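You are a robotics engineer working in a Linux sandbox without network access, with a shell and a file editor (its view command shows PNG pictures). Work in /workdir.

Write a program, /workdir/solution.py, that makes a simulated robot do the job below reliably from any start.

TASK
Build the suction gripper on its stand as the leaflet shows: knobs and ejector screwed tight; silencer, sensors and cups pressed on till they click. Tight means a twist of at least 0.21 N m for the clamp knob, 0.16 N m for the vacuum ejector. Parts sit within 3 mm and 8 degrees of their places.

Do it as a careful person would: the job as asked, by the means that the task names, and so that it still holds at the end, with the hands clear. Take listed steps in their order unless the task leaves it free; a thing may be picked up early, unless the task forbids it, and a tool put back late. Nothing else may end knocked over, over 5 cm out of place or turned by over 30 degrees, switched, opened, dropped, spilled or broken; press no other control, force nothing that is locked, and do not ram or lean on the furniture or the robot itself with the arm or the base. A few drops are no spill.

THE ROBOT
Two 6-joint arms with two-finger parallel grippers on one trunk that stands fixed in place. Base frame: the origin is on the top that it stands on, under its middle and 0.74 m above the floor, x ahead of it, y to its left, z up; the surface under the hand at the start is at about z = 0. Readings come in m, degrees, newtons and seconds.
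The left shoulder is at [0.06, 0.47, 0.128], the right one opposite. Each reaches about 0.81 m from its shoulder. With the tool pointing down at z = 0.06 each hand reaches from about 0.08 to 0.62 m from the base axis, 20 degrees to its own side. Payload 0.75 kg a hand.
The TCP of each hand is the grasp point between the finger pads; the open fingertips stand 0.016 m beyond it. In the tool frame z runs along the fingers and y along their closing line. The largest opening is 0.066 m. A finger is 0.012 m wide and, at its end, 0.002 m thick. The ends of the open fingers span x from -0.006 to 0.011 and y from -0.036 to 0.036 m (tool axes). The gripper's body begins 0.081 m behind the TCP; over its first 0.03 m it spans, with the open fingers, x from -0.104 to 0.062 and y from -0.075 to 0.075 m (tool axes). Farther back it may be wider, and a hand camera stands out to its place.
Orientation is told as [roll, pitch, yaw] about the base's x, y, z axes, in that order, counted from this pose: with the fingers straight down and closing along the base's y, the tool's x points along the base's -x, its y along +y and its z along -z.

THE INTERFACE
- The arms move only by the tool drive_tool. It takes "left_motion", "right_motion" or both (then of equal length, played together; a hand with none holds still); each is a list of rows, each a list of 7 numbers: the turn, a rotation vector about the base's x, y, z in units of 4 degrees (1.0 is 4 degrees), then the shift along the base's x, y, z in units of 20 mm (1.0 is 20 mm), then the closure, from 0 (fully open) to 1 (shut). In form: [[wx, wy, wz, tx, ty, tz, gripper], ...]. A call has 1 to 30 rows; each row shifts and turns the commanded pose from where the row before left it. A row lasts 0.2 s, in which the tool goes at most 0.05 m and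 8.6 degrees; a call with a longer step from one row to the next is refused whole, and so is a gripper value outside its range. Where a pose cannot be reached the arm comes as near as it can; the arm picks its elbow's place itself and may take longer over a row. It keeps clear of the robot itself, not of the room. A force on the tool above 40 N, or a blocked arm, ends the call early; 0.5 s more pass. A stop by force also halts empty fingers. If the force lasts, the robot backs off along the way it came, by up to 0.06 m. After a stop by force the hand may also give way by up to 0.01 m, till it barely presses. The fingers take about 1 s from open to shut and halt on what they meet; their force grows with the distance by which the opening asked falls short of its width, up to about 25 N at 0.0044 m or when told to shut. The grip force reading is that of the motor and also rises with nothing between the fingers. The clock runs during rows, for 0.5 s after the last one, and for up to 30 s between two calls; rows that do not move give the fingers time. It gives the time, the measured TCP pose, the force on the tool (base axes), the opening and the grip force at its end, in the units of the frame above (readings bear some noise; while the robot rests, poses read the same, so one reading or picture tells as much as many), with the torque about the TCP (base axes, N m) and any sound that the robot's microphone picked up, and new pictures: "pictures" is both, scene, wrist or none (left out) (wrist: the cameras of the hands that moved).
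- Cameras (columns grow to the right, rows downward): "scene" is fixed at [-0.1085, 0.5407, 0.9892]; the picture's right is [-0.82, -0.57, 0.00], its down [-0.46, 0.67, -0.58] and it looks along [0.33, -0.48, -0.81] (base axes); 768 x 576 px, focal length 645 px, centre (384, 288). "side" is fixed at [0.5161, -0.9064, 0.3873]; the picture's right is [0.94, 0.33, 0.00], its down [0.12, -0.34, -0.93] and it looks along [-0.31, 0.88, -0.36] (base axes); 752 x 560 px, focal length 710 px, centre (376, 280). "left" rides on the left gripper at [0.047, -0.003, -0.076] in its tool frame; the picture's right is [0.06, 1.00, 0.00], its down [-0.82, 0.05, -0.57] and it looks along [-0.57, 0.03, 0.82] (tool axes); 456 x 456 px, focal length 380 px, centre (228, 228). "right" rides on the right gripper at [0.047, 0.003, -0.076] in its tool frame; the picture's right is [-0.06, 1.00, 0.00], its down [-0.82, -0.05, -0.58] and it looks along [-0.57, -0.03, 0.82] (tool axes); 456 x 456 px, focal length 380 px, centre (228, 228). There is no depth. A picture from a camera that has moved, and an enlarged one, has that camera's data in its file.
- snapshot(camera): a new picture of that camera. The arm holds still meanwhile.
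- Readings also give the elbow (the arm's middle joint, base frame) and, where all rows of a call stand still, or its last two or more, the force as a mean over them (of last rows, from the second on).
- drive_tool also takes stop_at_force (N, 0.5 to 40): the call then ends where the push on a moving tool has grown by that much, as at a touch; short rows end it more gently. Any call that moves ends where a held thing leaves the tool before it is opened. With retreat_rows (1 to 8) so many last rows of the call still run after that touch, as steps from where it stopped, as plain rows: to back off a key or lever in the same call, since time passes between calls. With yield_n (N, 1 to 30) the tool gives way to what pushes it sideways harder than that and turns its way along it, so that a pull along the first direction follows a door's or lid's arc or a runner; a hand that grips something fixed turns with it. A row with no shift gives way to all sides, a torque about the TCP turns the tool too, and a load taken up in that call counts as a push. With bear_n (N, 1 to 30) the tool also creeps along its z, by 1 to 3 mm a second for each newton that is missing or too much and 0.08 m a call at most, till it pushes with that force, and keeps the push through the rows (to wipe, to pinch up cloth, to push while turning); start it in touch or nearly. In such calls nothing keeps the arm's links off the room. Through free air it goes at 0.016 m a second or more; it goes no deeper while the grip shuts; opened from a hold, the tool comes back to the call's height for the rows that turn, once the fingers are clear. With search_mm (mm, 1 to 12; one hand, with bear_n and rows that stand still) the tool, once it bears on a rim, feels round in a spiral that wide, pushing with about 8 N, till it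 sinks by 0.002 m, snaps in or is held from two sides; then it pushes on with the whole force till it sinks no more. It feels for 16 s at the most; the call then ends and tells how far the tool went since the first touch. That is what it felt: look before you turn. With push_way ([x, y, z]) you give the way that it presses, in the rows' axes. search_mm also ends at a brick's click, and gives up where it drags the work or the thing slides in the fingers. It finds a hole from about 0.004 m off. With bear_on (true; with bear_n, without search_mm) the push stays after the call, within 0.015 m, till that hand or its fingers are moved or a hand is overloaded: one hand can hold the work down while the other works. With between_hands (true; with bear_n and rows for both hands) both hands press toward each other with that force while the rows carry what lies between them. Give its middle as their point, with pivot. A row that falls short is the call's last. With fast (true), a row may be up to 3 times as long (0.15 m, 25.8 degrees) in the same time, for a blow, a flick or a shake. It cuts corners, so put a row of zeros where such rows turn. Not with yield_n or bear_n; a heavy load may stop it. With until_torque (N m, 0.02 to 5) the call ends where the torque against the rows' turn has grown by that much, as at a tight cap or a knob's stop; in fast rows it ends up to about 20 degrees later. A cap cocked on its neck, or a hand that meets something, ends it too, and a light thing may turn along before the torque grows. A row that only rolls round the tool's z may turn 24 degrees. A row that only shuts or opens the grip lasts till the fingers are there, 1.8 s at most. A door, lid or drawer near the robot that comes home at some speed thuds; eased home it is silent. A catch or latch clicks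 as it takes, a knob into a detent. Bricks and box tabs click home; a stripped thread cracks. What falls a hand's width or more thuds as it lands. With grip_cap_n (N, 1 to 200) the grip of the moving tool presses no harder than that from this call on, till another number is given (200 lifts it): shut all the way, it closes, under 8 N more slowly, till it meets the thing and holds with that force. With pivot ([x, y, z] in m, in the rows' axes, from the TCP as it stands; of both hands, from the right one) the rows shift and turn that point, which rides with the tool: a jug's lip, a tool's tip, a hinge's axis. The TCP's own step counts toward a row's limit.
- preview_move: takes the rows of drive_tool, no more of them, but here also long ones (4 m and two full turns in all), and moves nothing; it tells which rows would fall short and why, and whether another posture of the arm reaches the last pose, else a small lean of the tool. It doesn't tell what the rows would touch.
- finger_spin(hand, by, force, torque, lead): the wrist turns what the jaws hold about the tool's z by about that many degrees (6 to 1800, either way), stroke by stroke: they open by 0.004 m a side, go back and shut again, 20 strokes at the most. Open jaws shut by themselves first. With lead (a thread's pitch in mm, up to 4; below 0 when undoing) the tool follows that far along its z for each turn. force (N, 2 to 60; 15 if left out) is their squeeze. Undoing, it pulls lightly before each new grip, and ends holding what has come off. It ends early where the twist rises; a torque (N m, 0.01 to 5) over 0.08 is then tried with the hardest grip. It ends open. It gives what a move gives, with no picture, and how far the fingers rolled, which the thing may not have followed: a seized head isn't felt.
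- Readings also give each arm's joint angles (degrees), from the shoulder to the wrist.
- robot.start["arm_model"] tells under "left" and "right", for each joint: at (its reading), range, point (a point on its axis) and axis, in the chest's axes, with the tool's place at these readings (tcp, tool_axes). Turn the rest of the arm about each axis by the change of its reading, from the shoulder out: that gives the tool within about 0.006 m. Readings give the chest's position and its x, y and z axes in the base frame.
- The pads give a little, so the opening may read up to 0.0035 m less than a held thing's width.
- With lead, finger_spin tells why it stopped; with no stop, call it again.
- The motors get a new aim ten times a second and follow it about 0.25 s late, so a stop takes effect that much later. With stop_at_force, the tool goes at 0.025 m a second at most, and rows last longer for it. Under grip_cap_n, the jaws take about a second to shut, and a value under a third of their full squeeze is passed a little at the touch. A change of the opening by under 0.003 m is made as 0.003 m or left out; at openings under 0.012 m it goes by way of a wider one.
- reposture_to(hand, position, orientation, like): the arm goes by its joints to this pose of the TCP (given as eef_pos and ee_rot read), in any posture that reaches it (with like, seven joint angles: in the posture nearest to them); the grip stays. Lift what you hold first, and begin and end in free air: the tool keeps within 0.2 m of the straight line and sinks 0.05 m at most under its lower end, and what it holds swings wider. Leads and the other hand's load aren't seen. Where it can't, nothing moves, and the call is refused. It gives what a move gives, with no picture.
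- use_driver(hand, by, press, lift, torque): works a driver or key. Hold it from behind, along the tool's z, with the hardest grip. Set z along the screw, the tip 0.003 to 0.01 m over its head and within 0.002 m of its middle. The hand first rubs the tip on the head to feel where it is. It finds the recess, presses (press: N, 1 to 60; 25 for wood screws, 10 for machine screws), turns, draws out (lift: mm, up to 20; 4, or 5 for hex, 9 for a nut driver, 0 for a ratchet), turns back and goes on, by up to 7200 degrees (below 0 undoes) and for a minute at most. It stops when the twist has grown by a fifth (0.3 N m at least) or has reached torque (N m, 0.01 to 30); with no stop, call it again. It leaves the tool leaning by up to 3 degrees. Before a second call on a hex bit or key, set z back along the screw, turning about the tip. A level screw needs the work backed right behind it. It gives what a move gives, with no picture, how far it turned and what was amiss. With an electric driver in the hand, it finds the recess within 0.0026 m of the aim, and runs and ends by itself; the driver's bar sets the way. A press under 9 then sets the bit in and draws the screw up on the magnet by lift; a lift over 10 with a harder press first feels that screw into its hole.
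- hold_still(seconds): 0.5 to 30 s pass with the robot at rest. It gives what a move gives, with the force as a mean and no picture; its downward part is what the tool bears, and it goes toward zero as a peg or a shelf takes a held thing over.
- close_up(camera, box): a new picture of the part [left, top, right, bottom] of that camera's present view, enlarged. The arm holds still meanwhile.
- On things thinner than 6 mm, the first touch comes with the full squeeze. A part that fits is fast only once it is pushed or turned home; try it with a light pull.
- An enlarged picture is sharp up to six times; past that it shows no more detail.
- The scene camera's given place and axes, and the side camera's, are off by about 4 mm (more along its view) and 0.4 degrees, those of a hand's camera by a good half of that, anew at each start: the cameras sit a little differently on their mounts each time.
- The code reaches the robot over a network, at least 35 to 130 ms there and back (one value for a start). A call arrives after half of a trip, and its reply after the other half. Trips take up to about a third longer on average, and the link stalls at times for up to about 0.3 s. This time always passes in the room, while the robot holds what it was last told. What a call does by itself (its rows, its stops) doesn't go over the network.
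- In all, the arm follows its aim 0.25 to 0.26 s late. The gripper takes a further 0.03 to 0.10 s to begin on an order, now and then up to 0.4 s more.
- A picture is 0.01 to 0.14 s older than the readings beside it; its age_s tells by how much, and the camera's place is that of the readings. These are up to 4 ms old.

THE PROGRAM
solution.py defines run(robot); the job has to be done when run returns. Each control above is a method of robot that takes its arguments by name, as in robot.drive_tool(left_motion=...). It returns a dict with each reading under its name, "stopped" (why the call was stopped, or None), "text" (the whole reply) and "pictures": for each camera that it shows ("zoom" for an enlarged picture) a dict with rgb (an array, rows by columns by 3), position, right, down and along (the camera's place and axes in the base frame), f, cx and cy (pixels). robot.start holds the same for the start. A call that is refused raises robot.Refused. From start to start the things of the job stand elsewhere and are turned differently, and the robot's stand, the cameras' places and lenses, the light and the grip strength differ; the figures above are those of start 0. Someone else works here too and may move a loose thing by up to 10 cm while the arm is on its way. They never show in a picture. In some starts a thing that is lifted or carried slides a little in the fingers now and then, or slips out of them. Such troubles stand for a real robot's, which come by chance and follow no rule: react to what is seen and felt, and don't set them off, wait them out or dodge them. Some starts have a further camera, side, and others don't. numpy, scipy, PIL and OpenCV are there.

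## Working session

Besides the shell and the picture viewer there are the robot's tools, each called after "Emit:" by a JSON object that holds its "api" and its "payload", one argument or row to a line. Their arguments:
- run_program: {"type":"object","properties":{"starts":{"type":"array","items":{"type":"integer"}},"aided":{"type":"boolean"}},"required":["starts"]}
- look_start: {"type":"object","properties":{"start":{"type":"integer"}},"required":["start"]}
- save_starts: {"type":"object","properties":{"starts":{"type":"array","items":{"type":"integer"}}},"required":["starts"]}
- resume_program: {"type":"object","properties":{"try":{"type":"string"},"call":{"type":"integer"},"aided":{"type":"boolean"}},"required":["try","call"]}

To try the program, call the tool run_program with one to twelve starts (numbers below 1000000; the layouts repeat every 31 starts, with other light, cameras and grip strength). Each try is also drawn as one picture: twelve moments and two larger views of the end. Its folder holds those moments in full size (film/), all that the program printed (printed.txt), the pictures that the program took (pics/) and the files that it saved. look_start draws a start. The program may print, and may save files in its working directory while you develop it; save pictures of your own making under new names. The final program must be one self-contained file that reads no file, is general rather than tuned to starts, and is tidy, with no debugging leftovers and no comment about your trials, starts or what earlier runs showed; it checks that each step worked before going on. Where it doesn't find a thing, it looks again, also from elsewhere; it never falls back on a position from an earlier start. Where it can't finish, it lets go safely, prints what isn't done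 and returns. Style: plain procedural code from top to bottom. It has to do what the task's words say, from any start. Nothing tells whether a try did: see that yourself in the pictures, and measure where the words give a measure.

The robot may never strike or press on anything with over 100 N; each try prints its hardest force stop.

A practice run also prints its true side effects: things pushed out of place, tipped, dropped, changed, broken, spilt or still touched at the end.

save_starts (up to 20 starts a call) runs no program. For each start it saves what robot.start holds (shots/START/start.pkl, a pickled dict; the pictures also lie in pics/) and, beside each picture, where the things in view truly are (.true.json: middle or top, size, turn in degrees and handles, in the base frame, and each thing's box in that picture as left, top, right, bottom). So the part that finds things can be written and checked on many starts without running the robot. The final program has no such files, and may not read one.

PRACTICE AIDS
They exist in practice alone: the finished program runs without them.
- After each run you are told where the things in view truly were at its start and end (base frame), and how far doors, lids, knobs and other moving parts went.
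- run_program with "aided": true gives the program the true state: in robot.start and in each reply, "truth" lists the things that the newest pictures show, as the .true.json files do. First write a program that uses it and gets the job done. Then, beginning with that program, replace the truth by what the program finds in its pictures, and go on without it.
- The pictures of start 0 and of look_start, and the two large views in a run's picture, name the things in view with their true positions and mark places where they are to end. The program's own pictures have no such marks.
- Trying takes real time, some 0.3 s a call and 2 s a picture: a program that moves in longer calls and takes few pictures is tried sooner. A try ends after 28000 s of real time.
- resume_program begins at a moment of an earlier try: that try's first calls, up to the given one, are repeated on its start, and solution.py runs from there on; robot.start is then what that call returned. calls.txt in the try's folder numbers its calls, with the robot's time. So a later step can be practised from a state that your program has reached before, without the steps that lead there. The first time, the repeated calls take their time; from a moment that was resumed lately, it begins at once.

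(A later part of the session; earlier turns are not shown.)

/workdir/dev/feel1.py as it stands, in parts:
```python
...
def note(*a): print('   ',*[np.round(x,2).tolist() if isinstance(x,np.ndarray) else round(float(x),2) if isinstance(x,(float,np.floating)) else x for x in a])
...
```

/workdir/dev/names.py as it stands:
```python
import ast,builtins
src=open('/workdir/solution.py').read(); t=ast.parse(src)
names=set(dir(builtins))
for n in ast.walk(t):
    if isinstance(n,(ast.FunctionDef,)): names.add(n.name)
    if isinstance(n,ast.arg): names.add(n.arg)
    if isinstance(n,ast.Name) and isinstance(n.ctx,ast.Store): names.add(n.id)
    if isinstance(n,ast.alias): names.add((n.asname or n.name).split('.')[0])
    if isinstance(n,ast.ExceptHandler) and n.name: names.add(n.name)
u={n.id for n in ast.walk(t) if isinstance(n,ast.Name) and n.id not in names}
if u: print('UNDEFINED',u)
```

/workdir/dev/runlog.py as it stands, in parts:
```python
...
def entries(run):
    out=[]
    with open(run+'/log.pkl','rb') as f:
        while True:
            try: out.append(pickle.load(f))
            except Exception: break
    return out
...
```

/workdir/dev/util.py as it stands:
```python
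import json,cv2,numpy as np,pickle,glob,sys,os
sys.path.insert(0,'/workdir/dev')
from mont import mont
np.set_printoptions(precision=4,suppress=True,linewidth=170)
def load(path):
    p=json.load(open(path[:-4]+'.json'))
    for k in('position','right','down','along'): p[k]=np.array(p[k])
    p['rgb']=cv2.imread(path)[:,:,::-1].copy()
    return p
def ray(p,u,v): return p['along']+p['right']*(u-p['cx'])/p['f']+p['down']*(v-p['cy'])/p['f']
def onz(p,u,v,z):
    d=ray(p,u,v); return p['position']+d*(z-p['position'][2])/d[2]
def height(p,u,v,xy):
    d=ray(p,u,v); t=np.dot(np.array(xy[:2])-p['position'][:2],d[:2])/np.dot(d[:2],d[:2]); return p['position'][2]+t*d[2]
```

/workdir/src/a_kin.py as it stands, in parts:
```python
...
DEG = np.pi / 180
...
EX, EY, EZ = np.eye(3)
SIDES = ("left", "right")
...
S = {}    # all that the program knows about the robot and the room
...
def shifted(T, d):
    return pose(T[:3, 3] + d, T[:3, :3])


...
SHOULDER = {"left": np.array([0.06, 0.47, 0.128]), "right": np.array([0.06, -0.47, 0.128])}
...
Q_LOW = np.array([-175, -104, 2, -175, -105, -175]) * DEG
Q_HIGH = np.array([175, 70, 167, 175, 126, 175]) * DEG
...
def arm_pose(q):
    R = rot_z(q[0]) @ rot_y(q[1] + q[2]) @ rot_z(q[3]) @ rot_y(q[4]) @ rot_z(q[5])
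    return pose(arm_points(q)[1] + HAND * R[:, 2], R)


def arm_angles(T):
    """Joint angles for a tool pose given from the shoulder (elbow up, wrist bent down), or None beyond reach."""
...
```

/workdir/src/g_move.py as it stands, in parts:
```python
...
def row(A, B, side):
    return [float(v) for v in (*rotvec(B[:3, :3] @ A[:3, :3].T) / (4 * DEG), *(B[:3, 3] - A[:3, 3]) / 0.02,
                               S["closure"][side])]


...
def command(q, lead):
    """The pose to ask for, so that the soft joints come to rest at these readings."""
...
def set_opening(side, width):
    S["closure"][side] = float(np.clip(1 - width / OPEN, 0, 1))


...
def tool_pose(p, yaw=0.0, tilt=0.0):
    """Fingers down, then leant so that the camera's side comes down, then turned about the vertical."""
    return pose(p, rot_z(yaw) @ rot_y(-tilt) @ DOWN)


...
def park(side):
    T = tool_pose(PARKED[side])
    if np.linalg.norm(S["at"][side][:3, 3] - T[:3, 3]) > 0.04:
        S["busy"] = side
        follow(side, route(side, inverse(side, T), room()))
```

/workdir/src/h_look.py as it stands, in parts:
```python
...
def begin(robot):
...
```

```bash
cd /workdir; cat src/l_pick.py src/n_main.py; cut -c1-230 runs/021_start75/notes.txt | head -70
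```

```text
# ---------------------------------------------------------------- picking up and setting down

HOVER = 0.065
PADS = np.array([0.004, 0, 0.01])    # where the fingers grip, in the tool's frame
SQUEEZED = 0.7    # the share of its width that a cup keeps in the grip


def around(part):
    return middle(part) + KINDS[part["kind"]]["model"]["radius"] * np.vstack([np.eye(3), -np.eye(3)])


def examine(view, part):
    """Find out from an enlarged picture how a loose part lies. Gives the part, or None if it is not there."""
    kind, K = part["kind"], KINDS[part["kind"]]
    before, was = part["T"], middle(part)
    detect(view)
    near = [p for p in loose(kind) if np.linalg.norm(middle(p) - was) < 0.03]
    if not near:
        return None
    part = min(near, key=lambda p: np.linalg.norm(middle(p) - was))
    views = [view]
    if not K["spins"]:
        views = [zoom(view, around(part))]
        views.insert(0, halved(views[0]))
        survey_maps(views[0])
    best = identify_anew(views[0], part, tries=6)
    if not best or best["merit"] < 0.4:
        lose(part)
        return None
    others = in_the_way(views, K["model"], best["T"], [part])
    lean = 1.0 if K["spins"] else 3.0
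    as_before = identify(views[0], kind, [before], [part]) or best
    fits = [fit(views, K["model"], T, lying_belief(kind, T, 3, lean), others, (5, 4, 3, 2, 1.5, 1.5))
            for T in (best["T"], as_before["T"])]
    T, agree = fits[int(fits[1][1] > fits[0][1] + 0.05 and as_before["merit"] > 0.3)][:2]
    part.update(best, T=T)
    if kind == "silencer":
        orient(views[1], part)
    note('examine', kind, middle(part) * 1000, tilt_of(T) / DEG, 'merit', best["merit"], 'agree', agree, 'moved', (middle(part) - was) * 1000)
    return part


def look_for_hole(part):
    """Look at the lying silencer's ends until it is plain which of them has the hole."""
    heading = np.arctan2(part["T"][1, 2], part["T"][0, 2])
    sides = sorted(SIDES, key=lambda side: np.linalg.norm(SHOULDER[side] - middle(part)) - 0.2 * (side == S["busy"]))
    for side, end in [(side, end) for side in sides for end in ((0, 180), (180,), (0,))]:
        yaws = heading + np.add.outer(end, [0, 15, -15]).ravel() * DEG
        view = look(side, middle(part), (0.17, 0.22, 0.28), yaws, (0.55, 0.45, 0.7))
        part = examine(view, part) if view else part
        if not part or "hole" in part:
            return
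    part["hole"] = -part["T"][:3, 2]


def feel(views, side):
    """Measure how the held part sits in the hand. Gives how well the pictures agree."""
    part, tool = S["held"][side], views[0]["tool"]
    K, centre = KINDS[part["kind"]], apply(tool, PADS)
    mean = tool @ np.diag([1, SQUEEZED if part["kind"] == "cup" else 1, 1, 1]) @ part["in_hand"]
    prior = belief(centre, (1, 0.6, 1), (1.5, 5, 1.5), tool[:3, :3])

    def refined(start):
        rough = fit(views[:1], K["model"], start, prior, mean=mean)[0]
        T, agree = fit(views, K["model"], rough, prior, reaches=(4, 3, 2, 1.5, 1.2), mean=mean)[:2]
        moved = np.linalg.norm(apply(T, K["skin"][::20]) - apply(mean, K["skin"][::20]), axis=1).mean()
        return agree - 20 * moved, agree, T

    best = refined(mean)
    if best[1] < 0.9 * part["agreed"]:
        swung = [nudged(mean, centre, np.r_[0, 0, 0, pitch * DEG * tool[:3, 1]]) for pitch in (-21, -14, -7, 0, 7, 14, 21)]
        starts = swung + [T for start in swung for _, T in slide(views[0], K["model"], start, 24)]
        best = max(best, *map(refined, starts), key=lambda f: f[0])
    _, agree, T = best
    change = inv(tool) @ T @ inv(mean) @ tool
    slip = np.r_[apply(change, PADS) - PADS, rotvec(change)]
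    note('feel', part["kind"], 'agree', agree, 'shift', slip[:3] * 1000, 'turn', slip[3:] / DEG)
    if agree > 0.4:
        part["in_hand"] = nudged(part["in_hand"], PADS, slip * [1, 0, 1, 0, 1, 0])    # the pads allow no other slip
        part["agreed"] = max(agree, 0.55)
        update_hands()
    return agree


def close_on(side, part, in_hand, width):
    """From just before a part, go in and shut the fingers on it. True if they hold it."""
    kind, grasp = part["kind"], part["T"] @ inv(in_hand)
    settle(side, backed(grasp, 0.018), 1.5 * MM, tries=2)
    straight(side, backed(grasp, 0.004), 0.007)
    straight(side, grasp, 0.004)
    settle(side, grasp, 1.0 * MM, tries=3)
    note('grasp miss', miss(side, grasp) * 1000, S["reply"][side + "_force"])
    grip(side, 0)
    note('gripped', opening(side) * 1000, S["reply"][side + "_grasp_force"], miss(side, grasp) * 1000)
    if not -(0.016 if kind == "cup" else 0.006) < opening(side) - span(kind, in_hand) < 0.004 or opening(side) < 0.007:
        S["failed"].append((side, grasp))
        let_go(side, width)
        return False
    off = apply(inv(S["at"][side]) @ grasp, [0, 0, 0.01]) - [0, 0, 0.01]
    part.update(in_hand=shifted(in_hand, off * [1, 0, 1]), agreed=0.8)
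    S["held"][side] = part
    update_hands()
    return True


def lift_off(side):
    """A path that lifts the held part. From beside an arm's foot, where it can catch, it is drawn away first."""
    part, here = S["held"][side], S["at"][side]
    skin = apply(part["T"], KINDS[part["kind"]]["skin"])
    away = min(((point - foot) * [1, 1, 0] for foot in SHOULDER.values() for point in skin), key=np.linalg.norm)
    if np.linalg.norm(away) > 0.108:
        return way_up(side, 0.03)
    clear = shifted(here, 0.114 * unit(away) - away + 0.003 * EZ)
    return line(side, here, clear, 0.008) + line(side, clear, shifted(clear, 0.027 * EZ), 0.012)


def pick_up(plan):
    """Look at the plan's part from close by and take it. False if it has to be planned anew."""
    side, part = plan["side"], plan["part"]
    kind, model = part["kind"], KINDS[part["kind"]]["model"]
    before = levelled(kind, part["T"]) @ inv(plan["in_hand"])
    S["trying"] = side, before
    view = view_from(side, backed(before, HOVER if reach(side, backed(before, HOVER)) is not None else 0.05))
    part = examine(view, part)
    pick = part and best_pick(room(), side, kind, part["T"], plan["hold"], near=before)
    if not pick or not alike_poses(levelled(kind, part["T"]) @ inv(pick[1]), before, 0.025, 35 * DEG):
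        return False
    _, in_hand, width = pick
    part["T"] = levelled(kind, part["T"])
    grasp = part["T"] @ inv(in_hand)
    set_opening(side, width)
    path = line(side, S["at"][side], backed(grasp, 0.045)) + line(side, backed(grasp, 0.045), backed(grasp, 0.022), 0.012)
    closer = view_after(side, path)
    survey_maps(closer)
    others = in_the_way([closer], model, part["T"], [part])
    T, agree = fit([closer], model, part["T"], lying_belief(kind, part["T"], 2), others)[:2]
    note('closer', agree, (T[:3, 3] - part["T"][:3, 3]) * 1000, showing(closer, kind, T, others))
    if agree < 0.3 or showing(closer, kind, T, others)[1] < 0.1:
        straight(side, backed(grasp, 0.05))
        lose(part)
        return False
    part["T"] = shifted(part["T"], apply(T, model["middle"]) - middle(part))
    if not close_on(side, part, in_hand, width):
        lose(part)
        return False
    feel([view_after(side, lift_off(side))], side)
    return True


def release_width(side):
    """The opening that frees the held part and keeps the fingers clear of what stands round it."""
    part, space = S["held"][side], room()
    widths = np.minimum(span(part["kind"], part["in_hand"]) + np.array([12, 9, 6]) * MM, OPEN)
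    return max(widths, key=lambda width: min(finger_gap(space, S["at"][side], width), 0.002))


def draw_back(side):
    """Draw the empty hand back along its axis, or upward where it has no room for that. Gives the view from there."""
    here = S["at"][side]
    near = backed(here, 0.025)
    for end in (backed(here, HOVER), backed(here, 0.05), shifted(near, 0.03 * EZ)):
        if reach(side, end, 0) is not None and own_gap(end, opening(side)) > -0.004:
            try:
                return view_after(side, line(side, here, near, 0.01) + line(side, near, end))
            except RuntimeError:
                break
    return view_after(side, way_up(side, 0.05))


def let_go(side, width):
    grip(side, width)
    S["held"][side] = None
    return draw_back(side)


def set_down(side, spot):
    """Lay the held part on the table, as at the pose spot or turned about its axis."""
    part = S["held"][side]
    kind = part["kind"]
    put = put_as_held(side, alike(kind, spot, part["in_hand"]))
    if not put:
        raise RuntimeError("the %s cannot be set down" % kind)
    _, T, width = put
    view = view_from(side, shifted(T @ inv(part["in_hand"]), 0.03 * EZ))
    feel([view], side)
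    detect(view)
    goal = T @ inv(part["in_hand"])
    goal[2, 3] += max(0, lowest(kind, T) + MM - apply(goal, finger_points(width))[:, 2].min())
    if distance(solids([placed_shape(p) for p in others_than()]), apply(T, KINDS[kind]["skin"])) < 0.004:
        raise RuntimeError("something lies where the %s was to be set down" % kind)
    straight(side, shifted(goal, 0.006 * EZ), 0.01)
    straight(side, shifted(goal, 0.001 * EZ), 0.004)
    straight(side, shifted(goal, -0.0015 * EZ), 0.003)
    note('down', miss(side, goal) * 1000, S["reply"][side + "_force"])
    view = let_go(side, width)
    part.update(T=T, grain=1.0, hole=-T[:3, 2])
    detect(view)


# ---------------------------------------------------------------- the job

def hunt(kind):
    """Look round until a loose part of a kind is known: first where it was lost, then everywhere, ever closer."""
    for far in (0.3, 0.3, 0.24):
        search(SIDES, lambda: loose(kind), far)
        if loose(kind):
            return
        S["unseen"] = S["open_cells"].copy()
    raise RuntimeError("no %s is to be found" % kind)


def find_hole():
    for part in loose("silencer"):
        if "hole" not in part:
            look_for_hole(part)


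def carry_out(plan):
    """Take a plan's part, and set it down if the plan says so. True if it is now in the hand."""
    note('plan', plan["part"]["kind"], plan['side'], round(plan['hold'][0] / DEG), plan['hold'][2], round(plan['cost'], 2), 'spot' in plan and plan['spot'][:3, 3].round(3).tolist())
    if not pick_up(plan):
        return False
    if "spot" in plan:
        set_down(plan["side"], plan["spot"])
    return "spot" not in plan


def clear_site():
    """Move away the parts that lie where the gripper is to be built."""
    for _ in range(14):
        find_hole()
        plans = (plan_to_clear(part) for part in loose() if hemmed_in(part))
        plan = next((plan for plan in plans if plan), None)
        if not plan:
            return
        carry_out(plan)


def fetch(step):
    """Get a step's part into a hand that can build it in. Gives that hand."""
    kind = STEPS[step][0]
    for _ in range(12):
        find_hole()
        if not loose(kind):
            hunt(kind)
            continue
        plan = plan_for(step)
        if not plan:
            raise RuntimeError("no hand can take the %s" % kind)
        if carry_out(plan):
            return plan["side"]
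    raise RuntimeError("the %s could not be picked up" % kind)


def put_aside(side):
    """Lay a held part on a free place of the table."""
    part = S["held"][side]
    kind, space = part["kind"], room(more=still_to_come())
    for tilts in (KINDS[kind]["rests"], [angle(part["in_hand"][:3, 2], -EZ)]):
        for spot in free_spots(part, [side])[:60:3]:
            for T in [T for tilt in tilts for T in lay_downs(kind, spot, tilt)]:
                if distance(space, apply(T, KINDS[kind]["skin"])) > 0.01 and put_as_held(side, alike(kind, T, part["in_hand"])):
                    return set_down(side, T)
    raise RuntimeError("there is no place to set the %s down" % kind)


def recover():
    """After a mishap: let go of a part that is on its seat, lay any other down, and get the hand clear."""
    side = S["busy"]
    part = S["held"][side]
    if part and part["seated"]:
        let_go(side, release_width(side))
    elif part:
        follow(side, way_up(side, 0.035))
        put_aside(side)
    elif arm_gap(room(), side, S["q"][side] + S["offsets"][side], opening(side)) < 0.012:
        let_go(side, max(opening(side), 0.02))


def is_done(step):
    part = S["built"][step]
    if part["kind"] in PRESSED:
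        return part["fast"]
    return sits(step) and (part["fast"] or part["kind"] not in SCREWED)


def work_on(step, mends):
    """Do the next thing that a step needs. Gives the view of its part after that."""
    if step == 0 and step not in S["built"]:
        clear_site()
    if step not in S["built"]:
        return put_on(fetch(step), step)
    if STEPS[step][0] in PRESSED and (mends % 3 or sits(step)):
        return press_home(step)
    return put_on(take_again(step), step)


def build(step):
    """Do one step of the leaflet and check it, mending what went wrong. True if it is done for sure."""
    kind, mends, troubled = STEPS[step][0], 0, False
    for _ in range(12):
        try:
            if troubled:
                recover()
                view, troubled = None, False
            else:
                mends += step in S["built"]
                view = work_on(step, mends)
            if step in S["built"] and not is_there(step, view):
                note('GONE')
                lose(S["built"].pop(step))
                mends = 0
            elif step in S["built"] and (is_done(step) or mends >= (5 if kind in PRESSED else 2)):
                done, part, seat = is_done(step), S["built"][step], seat_pose(step)
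                part["T"] = seat @ pose(R=rot_z(spin_on(seat, part["T"])))
                return done
        except RuntimeError as trouble:
            note('TROUBLE', trouble)
            S["failed"].append(S["trying"])
            troubled = True
        checkpoint()
    raise RuntimeError("the %s could not be built in" % kind)
  26   83.9 checkpoint
  26   83.9 === STEP 0 spine cpu 13.091 MB 115
  31   98.0 examine silencer [308.09, -415.61, 8.94] 88.873 merit 1.024 agree 0.891 moved [2.91, -1.22, 0.44]
  31   98.0 plan cup right 0 0.009 4.7 [0.07, -0.18, 0.0]
  33  109.7 examine cup [245.87, 4.77, 23.84] 0.931 merit 0.738 agree 0.97 moved [0.33, 0.03, -0.37]
  34  111.7 closer 0.916 [0.09, 0.02, 0.23] (np.float64(0.5625), np.float64(1.0))
  37  114.8 grasp miss [-0.35, -0.26, -0.7] [0.1, -0.2, 1.7]
  38  116.0 gripped 21.9 32.9 [-0.55, -0.6, -1.6]
  39  117.4 feel cup agree 0.781 shift [-0.85, -0.09, 0.51] turn [0.2, 0.72, -0.29]
  40  120.7 feel cup agree 0.8 shift [-0.23, -0.13, 0.66] turn [0.17, -0.86, 0.02]
  43  123.9 down [0.81, -0.28, 0.77] [0.3, -0.6, 7.2]
  45  127.1 plan spine left 0 0.008 1.42 False
  47  134.8 examine spine [222.52, 475.36, 24.46] 0.516 merit 0.714 agree 0.873 moved [-0.14, -4.1, 1.42]
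  48  136.3 TROUBLE the left arm was stopped: out of reach
  48  136.3 checkpoint
  48  136.3 checkpoint
  48  136.3 plan spine left 0 0.008 1.43 False
  49  142.9 examine spine [222.87, 477.26, 24.67] 0.171 merit 0.679 agree 0.871 moved [0.35, 1.9, 0.2]
  50  144.4 TROUBLE the left arm was stopped: out of reach
  50  144.4 checkpoint
  50  144.4 checkpoint
  50  144.4 plan spine left 15 0.008 1.79 False
  51  151.1 examine spine [222.87, 475.47, 25.01] 0.47 merit 0.756 agree 0.91 moved [-0.0, -1.79, 0.35]
  52  152.7 TROUBLE the left arm was stopped: out of reach
  52  152.7 checkpoint
  52  152.7 checkpoint
  52  152.7 plan spine left 15 0.008 1.79 False
  54  160.2 examine spine [222.85, 477.2, 24.71] 0.169 merit 0.733 agree 0.92 moved [-0.02, 1.73, -0.3]
  55  161.8 TROUBLE the left arm was stopped: out of reach
  55  161.8 checkpoint
  55  161.8 checkpoint
  55  161.8 plan spine left -15 0.008 1.94 False
  56  168.4 examine spine [222.59, 475.32, 24.56] 0.342 merit 0.712 agree 0.9 moved [-0.26, -1.89, -0.15]
  57  169.8 TROUBLE the left arm was stopped: out of reach
  57  169.8 checkpoint
  57  169.8 checkpoint
  57  169.8 plan spine left -15 0.008 1.94 False
  59  177.7 examine spine [222.9, 477.33, 24.72] 0.016 merit 0.696 agree 0.885 moved [0.31, 2.01, 0.15]
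  60  179.2 TROUBLE the left arm was stopped: out of reach
  60  179.2 checkpoint
  60  179.2 checkpoint
  60  179.2 FAILED nt call last):
  File "solution.py", line 2459, in go
    if not build(step): note('UNSURE',step); bad.append((step,'unsure'))
           ~~~~~^^^^^^
  File "solution.py", line 2418, in build
    raise RuntimeError("the %s could not be built in" % kind)
RuntimeError: the spine could not be built in

  60  179.2 checkpoint
  61  182.8 END [(0, 'failed')]
  61  182.8 plan cup left 30 0.009 3.26 False
  63  189.8 examine cup [68.35, -181.86, 11.06] 0.095 merit 0.741 agree 0.99 moved [-1.65, -1.86, -0.94]
  64  191.8 closer 0.998 [-0.11, -0.01, 0.06] (np.float64(0.5), np.float64(1.0))
  68  195.5 grasp miss [-0.14, -0.42, 0.27] [-0.4, 3.3, 1.0]
  69  196.8 gripped 21.9 32.7 [0.27, 0.22, -0.29]
  70  198.2 feel cup agree 0.849 shift [-0.11, 0.3, 0.5] turn [0.82, -0.92, -0.82]
  72  202.1 feel cup agree 0.766 shift [0.02, 0.36, 0.1] turn [1.24, 1.05, -1.34]
  72  202.1 Traceback (most recent call last):
  File "solution.py", line 2550, in run
    else: trials(7 if group=='sensor' else 13,end)
          ~~~~~~^^^^^^^^^^^^^^^^^^^^^^^^^^^^^^^^^^
  File "solution.py", line 2503, in trials
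    seat=bring_over(side,step); rim=0.027 if kind=='spring' else entry; k=np.random.randint(6); n=0
  File "solution.py", line 2085, in bring_over
    seat = sight_seat(view_from(side, shifted(put[1] @ inv(part["in_hand"]), (entry + 0.025) * EZ)), side, step)
  File "solution.py", line 2057, in sight_seat
    return sight_carrier(views, step)
  File "solution.py", line 2035, in sight_carrier
    (model, T), seat = carrier_of(step), seat_pose(step)
```

```bash
cd /workdir; cat dev/txt.py; cat > dev/oor.py <<'E'
from runlog import *
import re
for r in sorted(glob.glob('/workdir/runs/%s_*'%sys.argv[1])):
    prev=None
    for e in entries(r):
        if e[0]!='call': continue
        _,n,name,k,rep,at,lead=e
        t=rep.get('text','')
        if 'out of reach' in t or (rep.get('stopped') and 'until_torque' not in k) :
            side='left' if 'left_motion' in k else 'right'
            print(r[-2:],n,side,len(k[side+'_motion']),'q',rep[side+'_joint angles'],'p',rep[side+'_eef_pos'],'rot',rep[side+'_ee_rot'],'|',' | '.join(l for l in t.split('\n') if not re.match(r'(left_|right_|chest|clock|truth)',l))[:int(sys.argv[2])])
E
cd dev; python3 oor.py 021 420 | head -8;  python3 oor.py 020 330
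```

```text
from runlog import *
import sys,re
run,a,b=sys.argv[1],int(sys.argv[2]),int(sys.argv[3])
for e in entries('runs/'+run):
    if e[0]=='call' and a<=e[1]<=b:
        k=e[3]; side='left' if 'left_motion' in k else 'right'
        print(e[1],e[2],{x:(len(v) if 'motion' in x else np.round(v,2).tolist() if x=='push_way' else v) for x,v in k.items()},(e[5][side][:3,3]*1000).round(1),e[4].get(side+'_joint angles'),e[4].get(side+'_force'),e[4].get(side+'_grip_width'),' | '.join(l for l in e[4]['text'].split('\n') if not re.match(r'(left_|right_|chest|clock|truth|left joints|right joints)',l))[:300])
63 169 left 2 q [78.0, 26.6, 0.0, 99.5, -74.7, 54.2, -66.6] p [0.3163, 0.0141, 0.0895] rot [-1.6, 58.8, 166.2] | left joints allow a turn about the tool's z of: [110.0, -240.0] | the left tool went since the first touch: [-0.0005, -0.0012, -0.0089] | stopped in row 2 (left hand): it sank and bears again, or is held from two sides; the commanded pose is now the measured one
63 300 left 2 q [72.3, 44.6, 0.0, 56.3, -31.6, 89.1, -70.8] p [0.317, 0.0076, 0.075] rot [0.2, 32.9, -146.4] | left joints allow a turn about the tool's z of: [100.0, -240.0] | the left tool went since the first touch: [-0.0023, 0.0007, -0.0087] | stopped in row 2 (left hand): it sank and bears again, or is held from two sides; the commanded pose is now the measured one
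64 150 right 2 q [84.8, 49.6, 0.0, 52.6, -49.0, 88.5, -76.5] p [0.2587, 0.0518, 0.0845] rot [1.5, 49.6, 168.2] | right joints allow a turn about the tool's z of: [250.0, -90.0] | the right tool went since the first touch: [-0.0004, -0.0011, -0.0085] | stopped in row 2 (right hand): it sank and bears again, or is held from two sides; the commanded pose is now the measured one
64 213 right 2 q [82.9, 48.5, 0.0, 50.4, -41.3, 88.2, -81.6] p [0.2577, 0.0529, 0.0866] rot [2.6, 41.5, 169.4] | right joints allow a turn about the tool's z of: [250.0, -90.0] | the right tool went since the first touch: [-0.0003, -0.0029, -0.01] | stopped in row 2 (right hand): it sank and bears again, or is held from two sides; the commanded pose is now the measured one
64 296 right 2 q [82.2, 49.8, 0.0, 52.1, -41.7, 85.4, -80.6] p [0.2653, 0.0533, 0.0659] rot [2.9, 41.7, 170.1] | right joints allow a turn about the tool's z of: [250.0, -90.0] | the right tool went since the first touch: [0.0024, -0.0011, -0.0074] | stopped in row 2 (right hand): it sank and bears again, or is held from two sides; the commanded pose is now the measured one
67 330 right 2 q [67.9, 41.4, 0.0, 58.2, -14.5, 81.9, -81.9] p [0.3069, 0.0069, 0.0698] rot [-0.2, 14.4, 151.9] | right joints allow a turn about the tool's z of: [250.0, -90.0] | the right tool went since the first touch: [0.0034, -0.001, -0.0067] | stopped in row 2 (right hand): it sank and bears again, or is held from two sides; the commanded pose is now the measured one
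69 122 left 2 q [59.3, 31.1, 0.0, 78.0, -3.5, 69.9, -32.9] p [0.3212, 0.0514, 0.0567] rot [3.3, 0.9, -93.3] | left joints allow a turn about the tool's z of: [140.0, -200.0] | the left tool went since the first touch: [0.0, -0.0001, -0.0069] | stopped in row 2 (left hand): it sank and bears again, or is held from two sides; the commanded pose is now the measured one
69 258 left 2 q [47.4, 22.0, 0.0, 82.7, -4.0, 73.0, 1.1] p [0.3848, 0.1356, 0.1088] rot [3.8, -2.4, -47.5] | left joints allow a turn about the tool's z of: [170.0, -170.0] | the left tool went since the first touch: [-0.0012, 0.0012, -0.0079] | stopped in row 2 (left hand): it sank and bears again, or is held from two sides; the commanded pose is now the measured one
33 123 left 2 q [65.5, 32.4, 0.0, 75.2, 1.2, 69.2, -24.0] p [0.2665, 0.0059, 0.0587] rot [0.2, -3.3, -89.1] | left joints allow a turn about the tool's z of: [150.0, -200.0] | the left tool went since the first touch: [-0.0015, 0.0026, -0.0098] | stopped in row 2 (left hand): it sank and bears again, or is held from two sides; the commanded pose is now the measured one
33 974 right 29 q [56.5, -2.9, 0.0, 120.3, 56.0, 53.0, -91.0] p [0.1569, -0.0835, 0.1577] rot [5.0, -47.5, 113.5] | right joints allow a turn about the tool's z of: [260.0, -80.0] | stopped in row 5 (right hand): the held thing left the tool; the commanded pose is now the measured one
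34 112 left 5 q [41.1, -27.9, 0.0, 148.1, 2.1, 63.0, -64.4] p [0.1769, 0.3594, 0.0713] rot [-3.7, -0.3, -104.4] | left hand out of reach, approached as far as the arm can: row 2 (row 2: the arm would meet the robot's body; short by 0.009 m and 0.0 degrees) | left joints allow a turn about the tool's z of: [110.0, -240.0]
34 114 left 4 q [39.6, -30.3, 0.0, 148.5, 2.0, 63.8, 114.5] p [0.1776, 0.3648, 0.076] rot [2.5, 0.7, 75.8] | left hand out of reach, approached as far as the arm can: row 1 (row 1: the arm would meet the robot's body; short by 0.013 m and 1.0 degrees) | left joints allow a turn about the tool's z of: [290.0, -60.0]
42 292 left 11 q [63.2, 45.4, 0.0, 47.3, 0.0, 86.7, 114.3] p [0.3113, -0.0276, 0.0822] rot [-0.6, 0.2, 51.1] | left joints allow a turn about the tool's z of: [290.0, -50.0] | stops so far: 1 | stopped in row 11 (left hand): the arm was blocked (hand on something outside); the commanded pose is now the measured one
42 293 left 3 q [62.0, 45.4, 0.0, 45.8, 0.8, 87.0, 120.0] p [0.3218, -0.027, 0.0903] rot [-1.2, 1.5, 58.1] | left joints allow a turn about the tool's z of: [290.0, -50.0] | stops so far: 1 | stopped in row 3 (left hand): the held thing left the tool; the commanded pose is now the measured one
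43 388 right 5 q [10.4, -28.4, 0.0, 149.6, -0.5, 59.9, -97.0] p [0.2201, -0.4423, 0.0653] rot [1.2, 0.3, 107.6] | right hand out of reach, approached as far as the arm can: row 3 (row 3: the arm would meet the robot's body; short by 0.011 m and 0.0 degrees) | right joints allow a turn about the tool's z of: [270.0, -70.0]
43 391 right 4 q [11.8, -29.1, 0.0, 149.4, -1.1, 60.4, 84.9] p [0.2197, -0.4399, 0.068] rot [-0.8, -0.9, -72.5] | right hand out of reach, approached as far as the arm can: row 2 (row 2: the arm would meet the robot's body; short by 0.012 m and 0.0 degrees) | right joints allow a turn about the tool's z of: [90.0, -260.0]
43 392 right 10 q [43.3, -20.0, 0.0, 145.0, -20.4, 71.8, 126.3] p [0.2136, -0.4162, 0.0768] rot [-4.8, -24.3, -72.6] | right joints allow a turn about the tool's z of: [40.0, -300.0] | stops so far: 1 | stopped in row 10 (right hand): the arm was blocked (arm near the robot's body); the commanded pose is now the measured one
43 399 right 2 q [-18.3, -7.5, 0.0, 148.4, 25.5, 62.4, -142.9] p [0.2203, -0.4426, 0.0278] rot [2.6, -30.2, 107.2] | right hand out of reach, approached as far as the arm can: row 2 (row 2: the arm would meet the robot's body; short by 0.004 m and 0.0 degrees) | right joints allow a turn about the tool's z of: [150.0, -10.0] | stops so far: 1
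48 134 left 4 q [-31.3, -6.5, 0.0, 142.7, 15.9, 71.0, 20.9] p [0.2128, 0.5021, 0.0439] rot [-0.8, 30.1, 60.9] | left hand out of reach, approached as far as the arm can: row 3 (row 3: the arm would meet the robot's body; short by 0.01 m and 0.0 degrees) | left joints allow a turn about the tool's z of: [190.0, -150.0]
48 138 left 5 q [-31.0, -9.8, 0.0, 141.5, 15.5, 75.1, -158.3] p [0.2116, 0.5009, 0.0611] rot [1.0, -30.1, -119.9] | left hand out of reach, approached as far as the arm can: row 3 (row 3: the arm would meet the robot's body; short by 0.012 m and 0.0 degrees) | left joints allow a turn about the tool's z of: [10.0, -330.0]
48 141 left 4 q [-30.8, -7.1, 0.0, 142.8, 16.0, 71.0, 20.9] p [0.2128, 0.5007, 0.0449] rot [-1.0, 29.8, 60.3] | left hand out of reach, approached as far as the arm can: row 3 (row 3: the arm would meet the robot's body; short by 0.011 m and 0.0 degrees) | left joints allow a turn about the tool's z of: [190.0, -150.0]
48 144 left 4 q [-31.2, -10.3, 0.0, 141.4, 15.3, 75.6, -158.2] p [0.2112, 0.5019, 0.0638] rot [1.0, -29.8, -119.8] | left hand out of reach, approached as far as the arm can: row 2 (row 2: the arm would meet the robot's body; short by 0.012 m and 0.0 degrees) | left joints allow a turn about the tool's z of: [10.0, -330.0]
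48 153 left 15 q [-33.8, 0.4, 0.0, 139.1, 19.5, 81.6, 16.2] p [0.2079, 0.4896, 0.0562] rot [-1.8, 44.1, 59.5] | left joints allow a turn about the tool's z of: [190.0, -160.0] | stops so far: 1, the hardest at 40 N | stopped in row 3 (left hand): the force on the tool passed its limit at 40 N (the readings are from after the stop); the commanded pose is now the measured one
48 154 left 3 q [-33.7, -5.1, 0.0, 136.9, 19.2, 89.1, 18.8] p [0.2067, 0.4889, 0.0894] rot [-1.6, 44.4, 59.5] | left joints allow a turn about the tool's z of: [190.0, -150.0] | stops so far: 1, the hardest at 40 N | stopped in row 3 (left hand): the held thing left the tool; the commanded pose is now the measured one
48 157 left 5 q [-45.9, 4.8, 0.0, 136.3, 17.6, 81.8, 13.6] p [0.2031, 0.532, 0.048] rot [-1.9, 45.2, 68.1] | left hand out of reach, approached as far as the arm can: row 3 (row 3: the arm would meet the robot's body; short by 0.011 m and 0.0 degrees) | left joints allow a turn about the tool's z of: [180.0, -160.0] | stops so far: 1, the hardest at 40 N
55 82 left 4 q [71.2, -25.2, 0.0, 151.9, -0.4, 53.4, 56.6] p [0.1151, 0.3128, 0.0456] rot [0.2, -0.3, -14.8] | left hand out of reach, approached as far as the arm can: row 3 (row 3: the arm would meet the robot's body; short by 0.004 m and 0.0 degrees) | left joints allow a turn about the tool's z of: [230.0, -120.0]
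55 296 left 14 q [64.2, 46.8, 0.0, 44.4, -1.7, 88.9, -64.8] p [0.3088, -0.0306, 0.084] rot [0.7, 1.5, -128.9] | left joints allow a turn about the tool's z of: [110.0, -230.0] | stops so far: 1 | stopped in row 8 (left hand): the arm was blocked; the commanded pose is now the measured one
55 299 left 3 q [60.4, 45.0, 0.0, 44.4, 0.8, 88.3, -57.3] p [0.3354, -0.0205, 0.1018] rot [1.5, -2.0, -117.7] | left joints allow a turn about the tool's z of: [110.0, -230.0] | stops so far: 1 | stopped in row 3 (left hand): the held thing left the tool; the commanded pose is now the measured one
55 545 right 4 q [62.8, 7.9, 0.0, 123.1, 40.0, 39.0, -85.2] p [0.1617, -0.0946, 0.0457] rot [0.3, -29.2, 118.4] | right joints allow a turn about the tool's z of: [260.0, -90.0] | stops so far: 1 | stopped in row 4 (right hand): the held thing left the tool; the commanded pose is now the measured one
55 559 right 26 q [58.6, -3.9, 0.0, 119.9, 41.3, 51.5, 99.8] p [0.1642, -0.101, 0.1396] rot [-1.8, 36.7, -64.7] | right joints allow a turn about the tool's z of: [70.0, -270.0] | stops so far: 1 | stopped in row 5 (right hand): the held thing left the tool; the commanded pose is now the measured one
```

```bash
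cd /workdir; cat src/a_kin.py | sed -n 60,127p
```

```text
    return (a + np.pi) % (2 * np.pi) - np.pi


def angle(a, b):
    return float(np.arccos(np.clip(unit(a) @ unit(b), -1, 1)))


def alike_poses(A, B, shift, swing):
    return np.linalg.norm(A[:3, 3] - B[:3, 3]) < shift and np.trace(A[:3, :3].T @ B[:3, :3]) > 1 + 2 * np.cos(swing)


def between(A, B, s):
    return pose(A[:3, 3] + s * (B[:3, 3] - A[:3, 3]), turn(s * rotvec(B[:3, :3] @ A[:3, :3].T)) @ A[:3, :3])


DOWN = np.diag([-1.0, 1.0, -1.0])

# ---------------------------------------------------------------- arm kinematics

SHOULDER = {"left": np.array([0.06, 0.47, 0.128]), "right": np.array([0.06, -0.47, 0.128])}
UPPER, FORE, HAND, CRANK = 0.30594, 0.3, 0.1998, np.arctan(0.2)
Q_LOW = np.array([-175, -104, 2, -175, -105, -175]) * DEG
Q_HIGH = np.array([175, 70, 167, 175, 126, 175]) * DEG


def arm_points(q):
    """Elbow and wrist centre, from the shoulder."""
    out = np.array([np.cos(q[0]), np.sin(q[0]), 0])
    elbow = UPPER * (np.sin(q[1] + CRANK) * out + np.cos(q[1] + CRANK) * EZ)
    return elbow, elbow + FORE * (np.sin(q[1] + q[2]) * out + np.cos(q[1] + q[2]) * EZ)


def arm_pose(q):
    R = rot_z(q[0]) @ rot_y(q[1] + q[2]) @ rot_z(q[3]) @ rot_y(q[4]) @ rot_z(q[5])
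    return pose(arm_points(q)[1] + HAND * R[:, 2], R)


def arm_angles(T):
    """Joint angles for a tool pose given from the shoulder (elbow up, wrist bent down), or None beyond reach."""
    w = T[:3, 3] - HAND * T[:3, 2]
    r, d = np.hypot(w[0], w[1]), np.linalg.norm(w)
    if not 0.05 < d < UPPER + FORE + 0.002:
        return None
    upper = np.arctan2(r, w[2]) - np.arccos(min(1.0, (UPPER ** 2 + d * d - FORE ** 2) / (2 * UPPER * d)))
    fore = np.arctan2(r - UPPER * np.sin(upper), w[2] - UPPER * np.cos(upper))
    waist = np.arctan2(w[1], w[0])
    W = (rot_z(waist) @ rot_y(fore)).T @ T[:3, :3]
    return np.array([waist, upper - CRANK, fore - upper + CRANK, np.arctan2(W[1, 2], W[0, 2]),
                     np.arccos(np.clip(W[2, 2], -1, 1)), np.arctan2(W[2, 1], -W[2, 0])])


def forward(side, q):
    """The true tool pose at true joint angles."""
    return S["base"][side] @ arm_pose(q)


def inverse(side, T):
    return arm_angles(inv(S["base"][side]) @ T)


def read_pose(reply, side):
    R = Rotation.from_euler("xyz", reply[side + "_ee_rot"], degrees=True).as_matrix()
    return pose(reply[side + "_eef_pos"], R @ DOWN)


def read_angles(side, T):
    """The motors' angles behind a tool pose as the robot tells it."""
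    return arm_angles(shifted(T, -SHOULDER[side]))
```

```bash
cd /workdir; grep -l preview dev/*.py; awk '$1>=278 && $1<=300' runs/020_start42/notes.txt | cut -c1-200; python3 dev/txt.py 020_start42 286 294 | cut -c1-330; awk '$1>=280 && $1<=303' runs/020_start55/notes.txt | cut -c1-200;  python3 dev/txt.py 020_start55 290 300 | cut -c1-330
```

```text
dev/exp8.py
 278  487.3 back [-1.46, -1.0, 2.79]
 283  496.1 roll 298.744 2.052 [0.77, -1.23, 10.57] 28.0 -0.007
 285  500.8 back [0.99, -1.49, 12.9]
 290  508.0 STOPPED drive_tool stopped in row 13 (left hand): the torque grew by the amount asked; the commanded pose is now the measured one
 290  508.0 roll 224.09 1.336 [0.56, 0.15, 0.92] 28.0 -0.263
 292  512.0 STOPPED drive_tool stopped in row 11 (left hand): the arm was blocked (hand on something outside); the commanded pose is now the measured one
 292  512.0 back [-5.85, 1.57, -6.49]
 293  513.6 STOPPED drive_tool stopped in row 3 (left hand): the held thing left the tool; the commanded pose is now the measured one
 293  513.6 TROUBLE the left arm was stopped: stopped in row 3 (left hand): the held thing left the tool; the commanded pose is now the measured one
 293  513.6 checkpoint
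 297  518.4 measure knob 0.777 0.5 [-0.03, -0.8, 0.72] [-0.02, 0.08, 48.26]
 297  518.4 checkpoint
 300  528.5 measure knob 0.831 1.0 [-0.02, -0.26, 0.5] [0.05, 0.04, 60.11]
286 drive_tool {'left_motion': 3} [315.7 -23.3  89.5] [62.6, 44.9, 0.0, 46.9, 1.0, 86.3, 138.1] [1.3, -2.4, 2.1] 0.0431 
287 drive_tool {'left_motion': 1} [318.  -23.5  95.1] [62.3, 45.2, 0.0, 45.5, 1.1, 87.4, 138.0] [-4.9, 7.6, -1.9] 0.0431 
288 drive_tool {'left_motion': 1} [317.9 -24.1  92.6] [62.3, 45.3, 0.0, 45.8, 1.1, 87.0, 138.0] [1.5, -1.9, 1.9] 0.0431 
289 drive_tool {'left_motion': 1} [317.8 -23.6  91.9] [62.3, 45.5, 0.0, 45.4, 1.1, 87.4, 138.0] [1.7, -4.3, 8.9] 0.028 
290 drive_tool {'left_motion': 14, 'until_torque': 0.12} [318.2 -23.4  90.4] [62.3, 45.4, 0.0, 45.8, 1.0, 87.1, -86.1] [-2.1, 6.1, -6.8] 0.028 stopped in row 13 (left hand): the torque grew by the amount asked; the commanded pose is now the measured one
291 drive_tool {'left_motion': 1} [318.2 -23.5  89.9] [62.3, 45.5, 0.0, 45.9, 1.0, 86.9, -84.4] [0.8, -2.3, 0.4] 0.0431 
292 drive_tool {'left_motion': 11} [311.8 -22.2  83. ] [63.2, 45.4, 0.0, 47.3, 0.0, 86.7, 114.3] [-1.8, 8.3, -0.3] 0.0507 stops so far: 1 | stopped in row 11 (left hand): the arm was blocked (hand on something outside); the commanded pose is now the measured one
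293 drive_tool {'left_motion': 3} [322.2 -21.6  90.9] [62.0, 45.4, 0.0, 45.8, 0.8, 87.0, 120.0] [3.7, -5.8, 0.2] 0.0426 stops so far: 1 | stopped in row 3 (left hand): the held thing left the tool; the commanded pose is now the measured one
294 drive_tool {'left_motion': 1} [322.2 -21.6  90.8] [62.0, 45.4, 0.0, 45.8, 0.8, 86.9, 120.0] [1.9, -5.7, 1.3] 0.0426 stops so far: 1
 282  565.3 roll 298.508 3.657 [-0.02, 0.66, 4.66] 28.0 0.014
 284  569.8 back [0.73, -0.38, 5.85]
 287  577.3 roll 299.112 2.702 [-0.47, 0.31, 4.36] 28.0 -0.004
 289  581.7 back [0.0, 0.8, 7.66]
 294  588.9 roll 300.161 1.743 [0.23, -0.65, 0.25] 28.0 -0.012
 296  592.4 STOPPED drive_tool stopped in row 8 (left hand): the arm was blocked; the commanded pose is now the measured one
 296  592.4 back [-8.71, -3.21, -5.56]
 299  597.2 STOPPED drive_tool stopped in row 3 (left hand): the held thing left the tool; the commanded pose is now the measured one
 299  597.2 TROUBLE the left arm was stopped: stopped in row 3 (left hand): the held thing left the tool; the commanded pose is now the measured one
 299  597.2 checkpoint
 303  604.0 measure knob 0.631 0.9 [-0.95, 1.91, 1.02] [-0.02, 0.01, 17.14]
 303  604.0 checkpoint
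290 drive_tool {'left_motion': 2} [317.8 -23.8  89.2] [63.1, 46.9, 0.0, 42.9, -1.3, 90.2, 138.1] [3.5, -7.1, 0.2] 0.0431 
291 drive_tool {'left_motion': 1} [317.1 -25.4  95.1] [63.1, 46.9, 0.0, 41.7, -1.0, 91.0, 138.2] [-4.7, 9.2, -2.6] 0.0431 
292 drive_tool {'left_motion': 2} [316.9 -25.   90. ] [63.1, 47.3, 0.0, 42.0, -0.9, 90.7, 138.2] [-3.2, 5.3, 0.3] 0.0431 
293 drive_tool {'left_motion': 1} [317.4 -25.   89.5] [63.0, 47.4, 0.0, 42.0, -1.0, 90.7, 138.1] [-4.3, 8.4, 0.4] 0.028 
294 drive_tool {'left_motion': 14, 'until_torque': 0.12} [318.  -24.7  88.2] [62.9, 46.8, 0.0, 43.3, -1.0, 89.5, -162.0] [2.9, -5.5, 2.2] 0.028 
295 drive_tool {'left_motion': 1} [318.1 -24.8  87.8] [63.0, 46.8, 0.0, 43.4, -1.0, 89.4, -162.1] [2.8, -5.8, 0.9] 0.0431 
296 drive_tool {'left_motion': 14} [308.9 -27.4  82.4] [64.2, 46.8, 0.0, 44.4, -1.7, 88.9, -64.8] [-2.6, 7.6, -0.1] 0.0504 stops so far: 1 | stopped in row 8 (left hand): the arm was blocked; the commanded pose is now the measured one
297 drive_tool {'left_motion': 4} [310.2 -27.2  82.9] [63.1, 46.3, 0.0, 45.2, 0.9, 88.1, -68.7] [2.3, -3.9, -2.3] 0.0473 stops so far: 1
298 drive_tool {'left_motion': 3} [310.3 -27.   82.9] [63.0, 45.6, 0.0, 46.5, 1.1, 86.9, -68.7] [3.7, -10.8, -2.7] 0.0473 stops so far: 1
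299 drive_tool {'left_motion': 3} [335.3 -17.4 100.2] [60.4, 45.0, 0.0, 44.4, 0.8, 88.3, -57.3] [2.0, -5.4, 1.8] 0.0431 stops so far: 1 | stopped in row 3 (left hand): the held thing left the tool; the commanded pose is now the measured one
300 drive_tool {'left_motion': 1} [334.4 -17.4  99.9] [60.5, 45.0, 0.0, 44.4, 0.8, 88.4, -57.5] [1.4, -2.2, 3.6] 0.0409 stops so far: 1
```

```bash
cd /workdir/dev; cat > an22.py <<'E'
from runlog import *
rows=[]
for r in sorted(glob.glob('/workdir/runs/020_*')):
    C=[e for e in entries(r) if e[0]=='call']
    for i in range(3,len(C)):
        _,n,name,k,rep,at,lead=C[i]
        if name!='drive_tool' or 'until_torque' in k: continue
        side='left' if 'left_motion' in k else 'right'; M=np.array(k[side+'_motion'])
        if len(M)>3 and abs(M[:,3:6]).max()<1e-9 and abs(M[:,:3]).max()>3 and 'until_torque' in C[i-2][3]:
            z=[C[j][5][side][2,3]*1000 for j in range(i-4,i+1)]
            rows.append((int(r[-2:]),n,rep[side+'_joint angles'][3],lead[side][1],lead[side][2],bool(C[i-2][4]['stopped']),*np.diff(z)))
R=np.array(rows); print(len(R))
for name,m in (('stopped',R[:,5]==1),('down',(R[:,5]==0)&(R[:,3]>.5)),('up',(R[:,5]==0)&(R[:,3]<-.5)),('mid',(R[:,5]==0)&(abs(R[:,3])<=.5))):
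    for nm,m2 in (('far',R[:,2]<65),('near',R[:,2]>=65)):
        X=R[m&m2][:,6:]
        if len(X): print(name,nm,len(X),'grip,roll,open,back mean',X.mean(0).round(1),'sd',X.std(0).round(1),'sum min/max',X.sum(1).min().round(1),X.sum(1).max().round(1))
E
python3 an22.py; sed -n 1,200p exp8.py | head -50
```

```text
211
stopped far 3 grip,roll,open,back mean [ 0.  -0.4 -0.3 -5.6] sd [0.5 1.1 0.2 1. ] sum min/max -9.6 -4.6
stopped near 17 grip,roll,open,back mean [ 0.1 -0.3  0.  -1.1] sd [0.4 0.6 0.1 1.1] sum min/max -3.5 1.8
down far 11 grip,roll,open,back mean [-0.5 -1.  -0.7 -1.3] sd [0.6 0.3 1.2 2.3] sum min/max -7.9 1.7
down near 85 grip,roll,open,back mean [-0.2 -0.9 -0.4 -1.6] sd [0.5 0.4 0.9 2.4] sum min/max -11.6 2.7
up far 18 grip,roll,open,back mean [0.3 0.6 0.5 1.4] sd [0.4 1.4 0.9 2.3] sum min/max -1.8 9.6
up near 43 grip,roll,open,back mean [0.3 0.1 0.3 1.1] sd [0.6 1.1 0.5 1.6] sum min/max -4.2 6.6
mid far 9 grip,roll,open,back mean [ 0.2 -0.8 -0.1  0.2] sd [0.5 0.4 0.4 2.4] sum min/max -5.3 3.4
mid near 25 grip,roll,open,back mean [ 0.1 -0.1 -0.1  0.9] sd [0.5 0.9 0.4 1.1] sum min/max -2.5 6.3
def run(robot):
  try:
    begin(robot); side='right'
    park(side)
    for actual in (0.066,0.02):
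      grip(side,actual)
      for asked in (0.066,0.02):
       for yaw,r in ((90,.15),(90,.165),(-90,.165),(0,.13)):
        T=tool_pose(SHOULDER[side]*[1,1,0]+[r,0,0.005],yaw*DEG,0); q=reach(side,T); up=reach(side,shifted(T,0.12*EZ)); set_opening(side,asked)
        here=S['q'][side]; Ts=[arm_pose(here+s*(up-here)) for s in np.linspace(0,1,7)]+[arm_pose(q)]
        t=robot.preview_move(**{side+'_motion':[row(A,B,side) for A,B in zip(Ts,Ts[1:])]})['text']
        note(actual,asked,yaw,r,t[30:110])
  except Exception: note(_tb.format_exc())
```

```bash
cd /workdir/dev; cat > an23.py <<'E'
from runlog import *
rows=[]
for r in sorted(glob.glob('/workdir/runs/02[01]_*')):
    E=[e for e in entries(r) if e[0] in('call','follow')]
    last=None; stop=False
    for e in E:
        if e[0]=='call' and e[2]=='drive_tool':
            k=e[3]; side='left' if 'left_motion' in k else 'right'
            prev=stop; stop='search' if 'search_mm' in k and e[4]['stopped'] else 'other' if e[4]['stopped'] else ''
        if e[0]=='follow':
            path=e[3]; err=(e[4]-path[-1])/DEG; d=(path[-1]-path[0])/DEG
            if d[1]<-0.6: rows.append((prev,err[1],err[2],path[-1][1]/DEG))
for kind in ('','search','other'):
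    X=np.array([r[1:] for r in rows if r[0]==kind]); print(kind,len(X),X.mean(0),X.std(0))
print([np.round(r[1:],2).tolist() for r in rows if r[0]=='search'])
E
python3 an23.py
```

```text
 1756 [ 0.0465 -0.0088  2.721 ] [ 0.3321  0.4097 26.6318]
search 6 [ 0.4642  0.3126 34.4184] [ 0.2684  0.4135 12.3417]
other 3 [ 0.6031 -0.274  10.5419] [ 0.4083  0.3867 26.1599]
[[0.53, 0.22, 24.48], [0.51, 0.54, 43.22], [0.82, -0.21, 47.83], [-0.0, 1.06, 40.17], [0.26, 0.3, 11.95], [0.67, -0.05, 38.85]]
```

```bash
cd /workdir; cat dev/build.sh; cat > dev/exp9.py <<'E'
def run(robot):
  try:
    n=int(_os.getcwd().split('start')[-1]); rng=np.random.default_rng(n)
    begin(robot)
    for side in SIDES: park(side)
    out=[]
    while len(out)<500:
        side=SIDES[rng.integers(2)]; foot=rng.random()<0.75
        c=SHOULDER[side]*[1,1,0] if foot else np.zeros(3)
        az=rng.uniform(-110,110)*DEG; u=np.array([np.cos(az),np.sin(az),0])
        z=rng.choice([0.005,0.015,0.025,0.04,0.06,0.08,0.11]); tilt=rng.choice([0,0,0,15,-15,30,-30,45,-45,60,-60,90,-90]); yaw=rng.uniform(-180,180)
        r0=0.235 if foot else 0.2
        Ts=[shifted(tool_pose(c+u*r+z*EZ,yaw*DEG,tilt*DEG),-SHOULDER[side]) for r in np.arange(r0,r0-0.135,-0.006)]
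        qs=[arm_angles(T) for T in Ts]
        k=next((i for i,q in enumerate(qs) if q is None or (q<Q_LOW+DEG).any() or (q>Q_HIGH-DEG).any() or q[4]<15*DEG or i and abs(q-qs[i-1]).max()>.5),len(qs))
        if k<8: continue
        Ts,qs=Ts[:k],qs[:k]
        up=arm_angles(shifted(Ts[0],0.12*EZ+0.03*u))
        if up is None or abs(up-qs[0]).max()>1.5: continue
        here=S['q'][side]; P=[arm_pose(here+s*(up-here)) for s in np.linspace(0,1,7)]+Ts
        P[0]=command(S['aim'][side],S['lead'][side])
        w=rng.choice([0.02,0.04,0.066]); set_opening(side,w)
        try: t=robot.preview_move(**{side+'_motion':[row(A,B,side) for A,B in zip(P,P[1:])]})['text']
        except robot.Refused as e: t='REFUSED '+str(e)
        out.append((side,foot,w,tilt,yaw,np.array(qs),t))
        if len(out)%50==0: _pk.dump(out,open('pv.pkl','wb'))
  except Exception: note(_tb.format_exc())
E
bash dev/build.sh dev/exp9.py
```

```text
#!/bin/bash
cd /workdir; cat src/[a-y]_*.py dev/hook.py "$@" > solution.py; python3 -m py_compile solution.py && date
python3 dev/names.py
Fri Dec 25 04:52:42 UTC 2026
```

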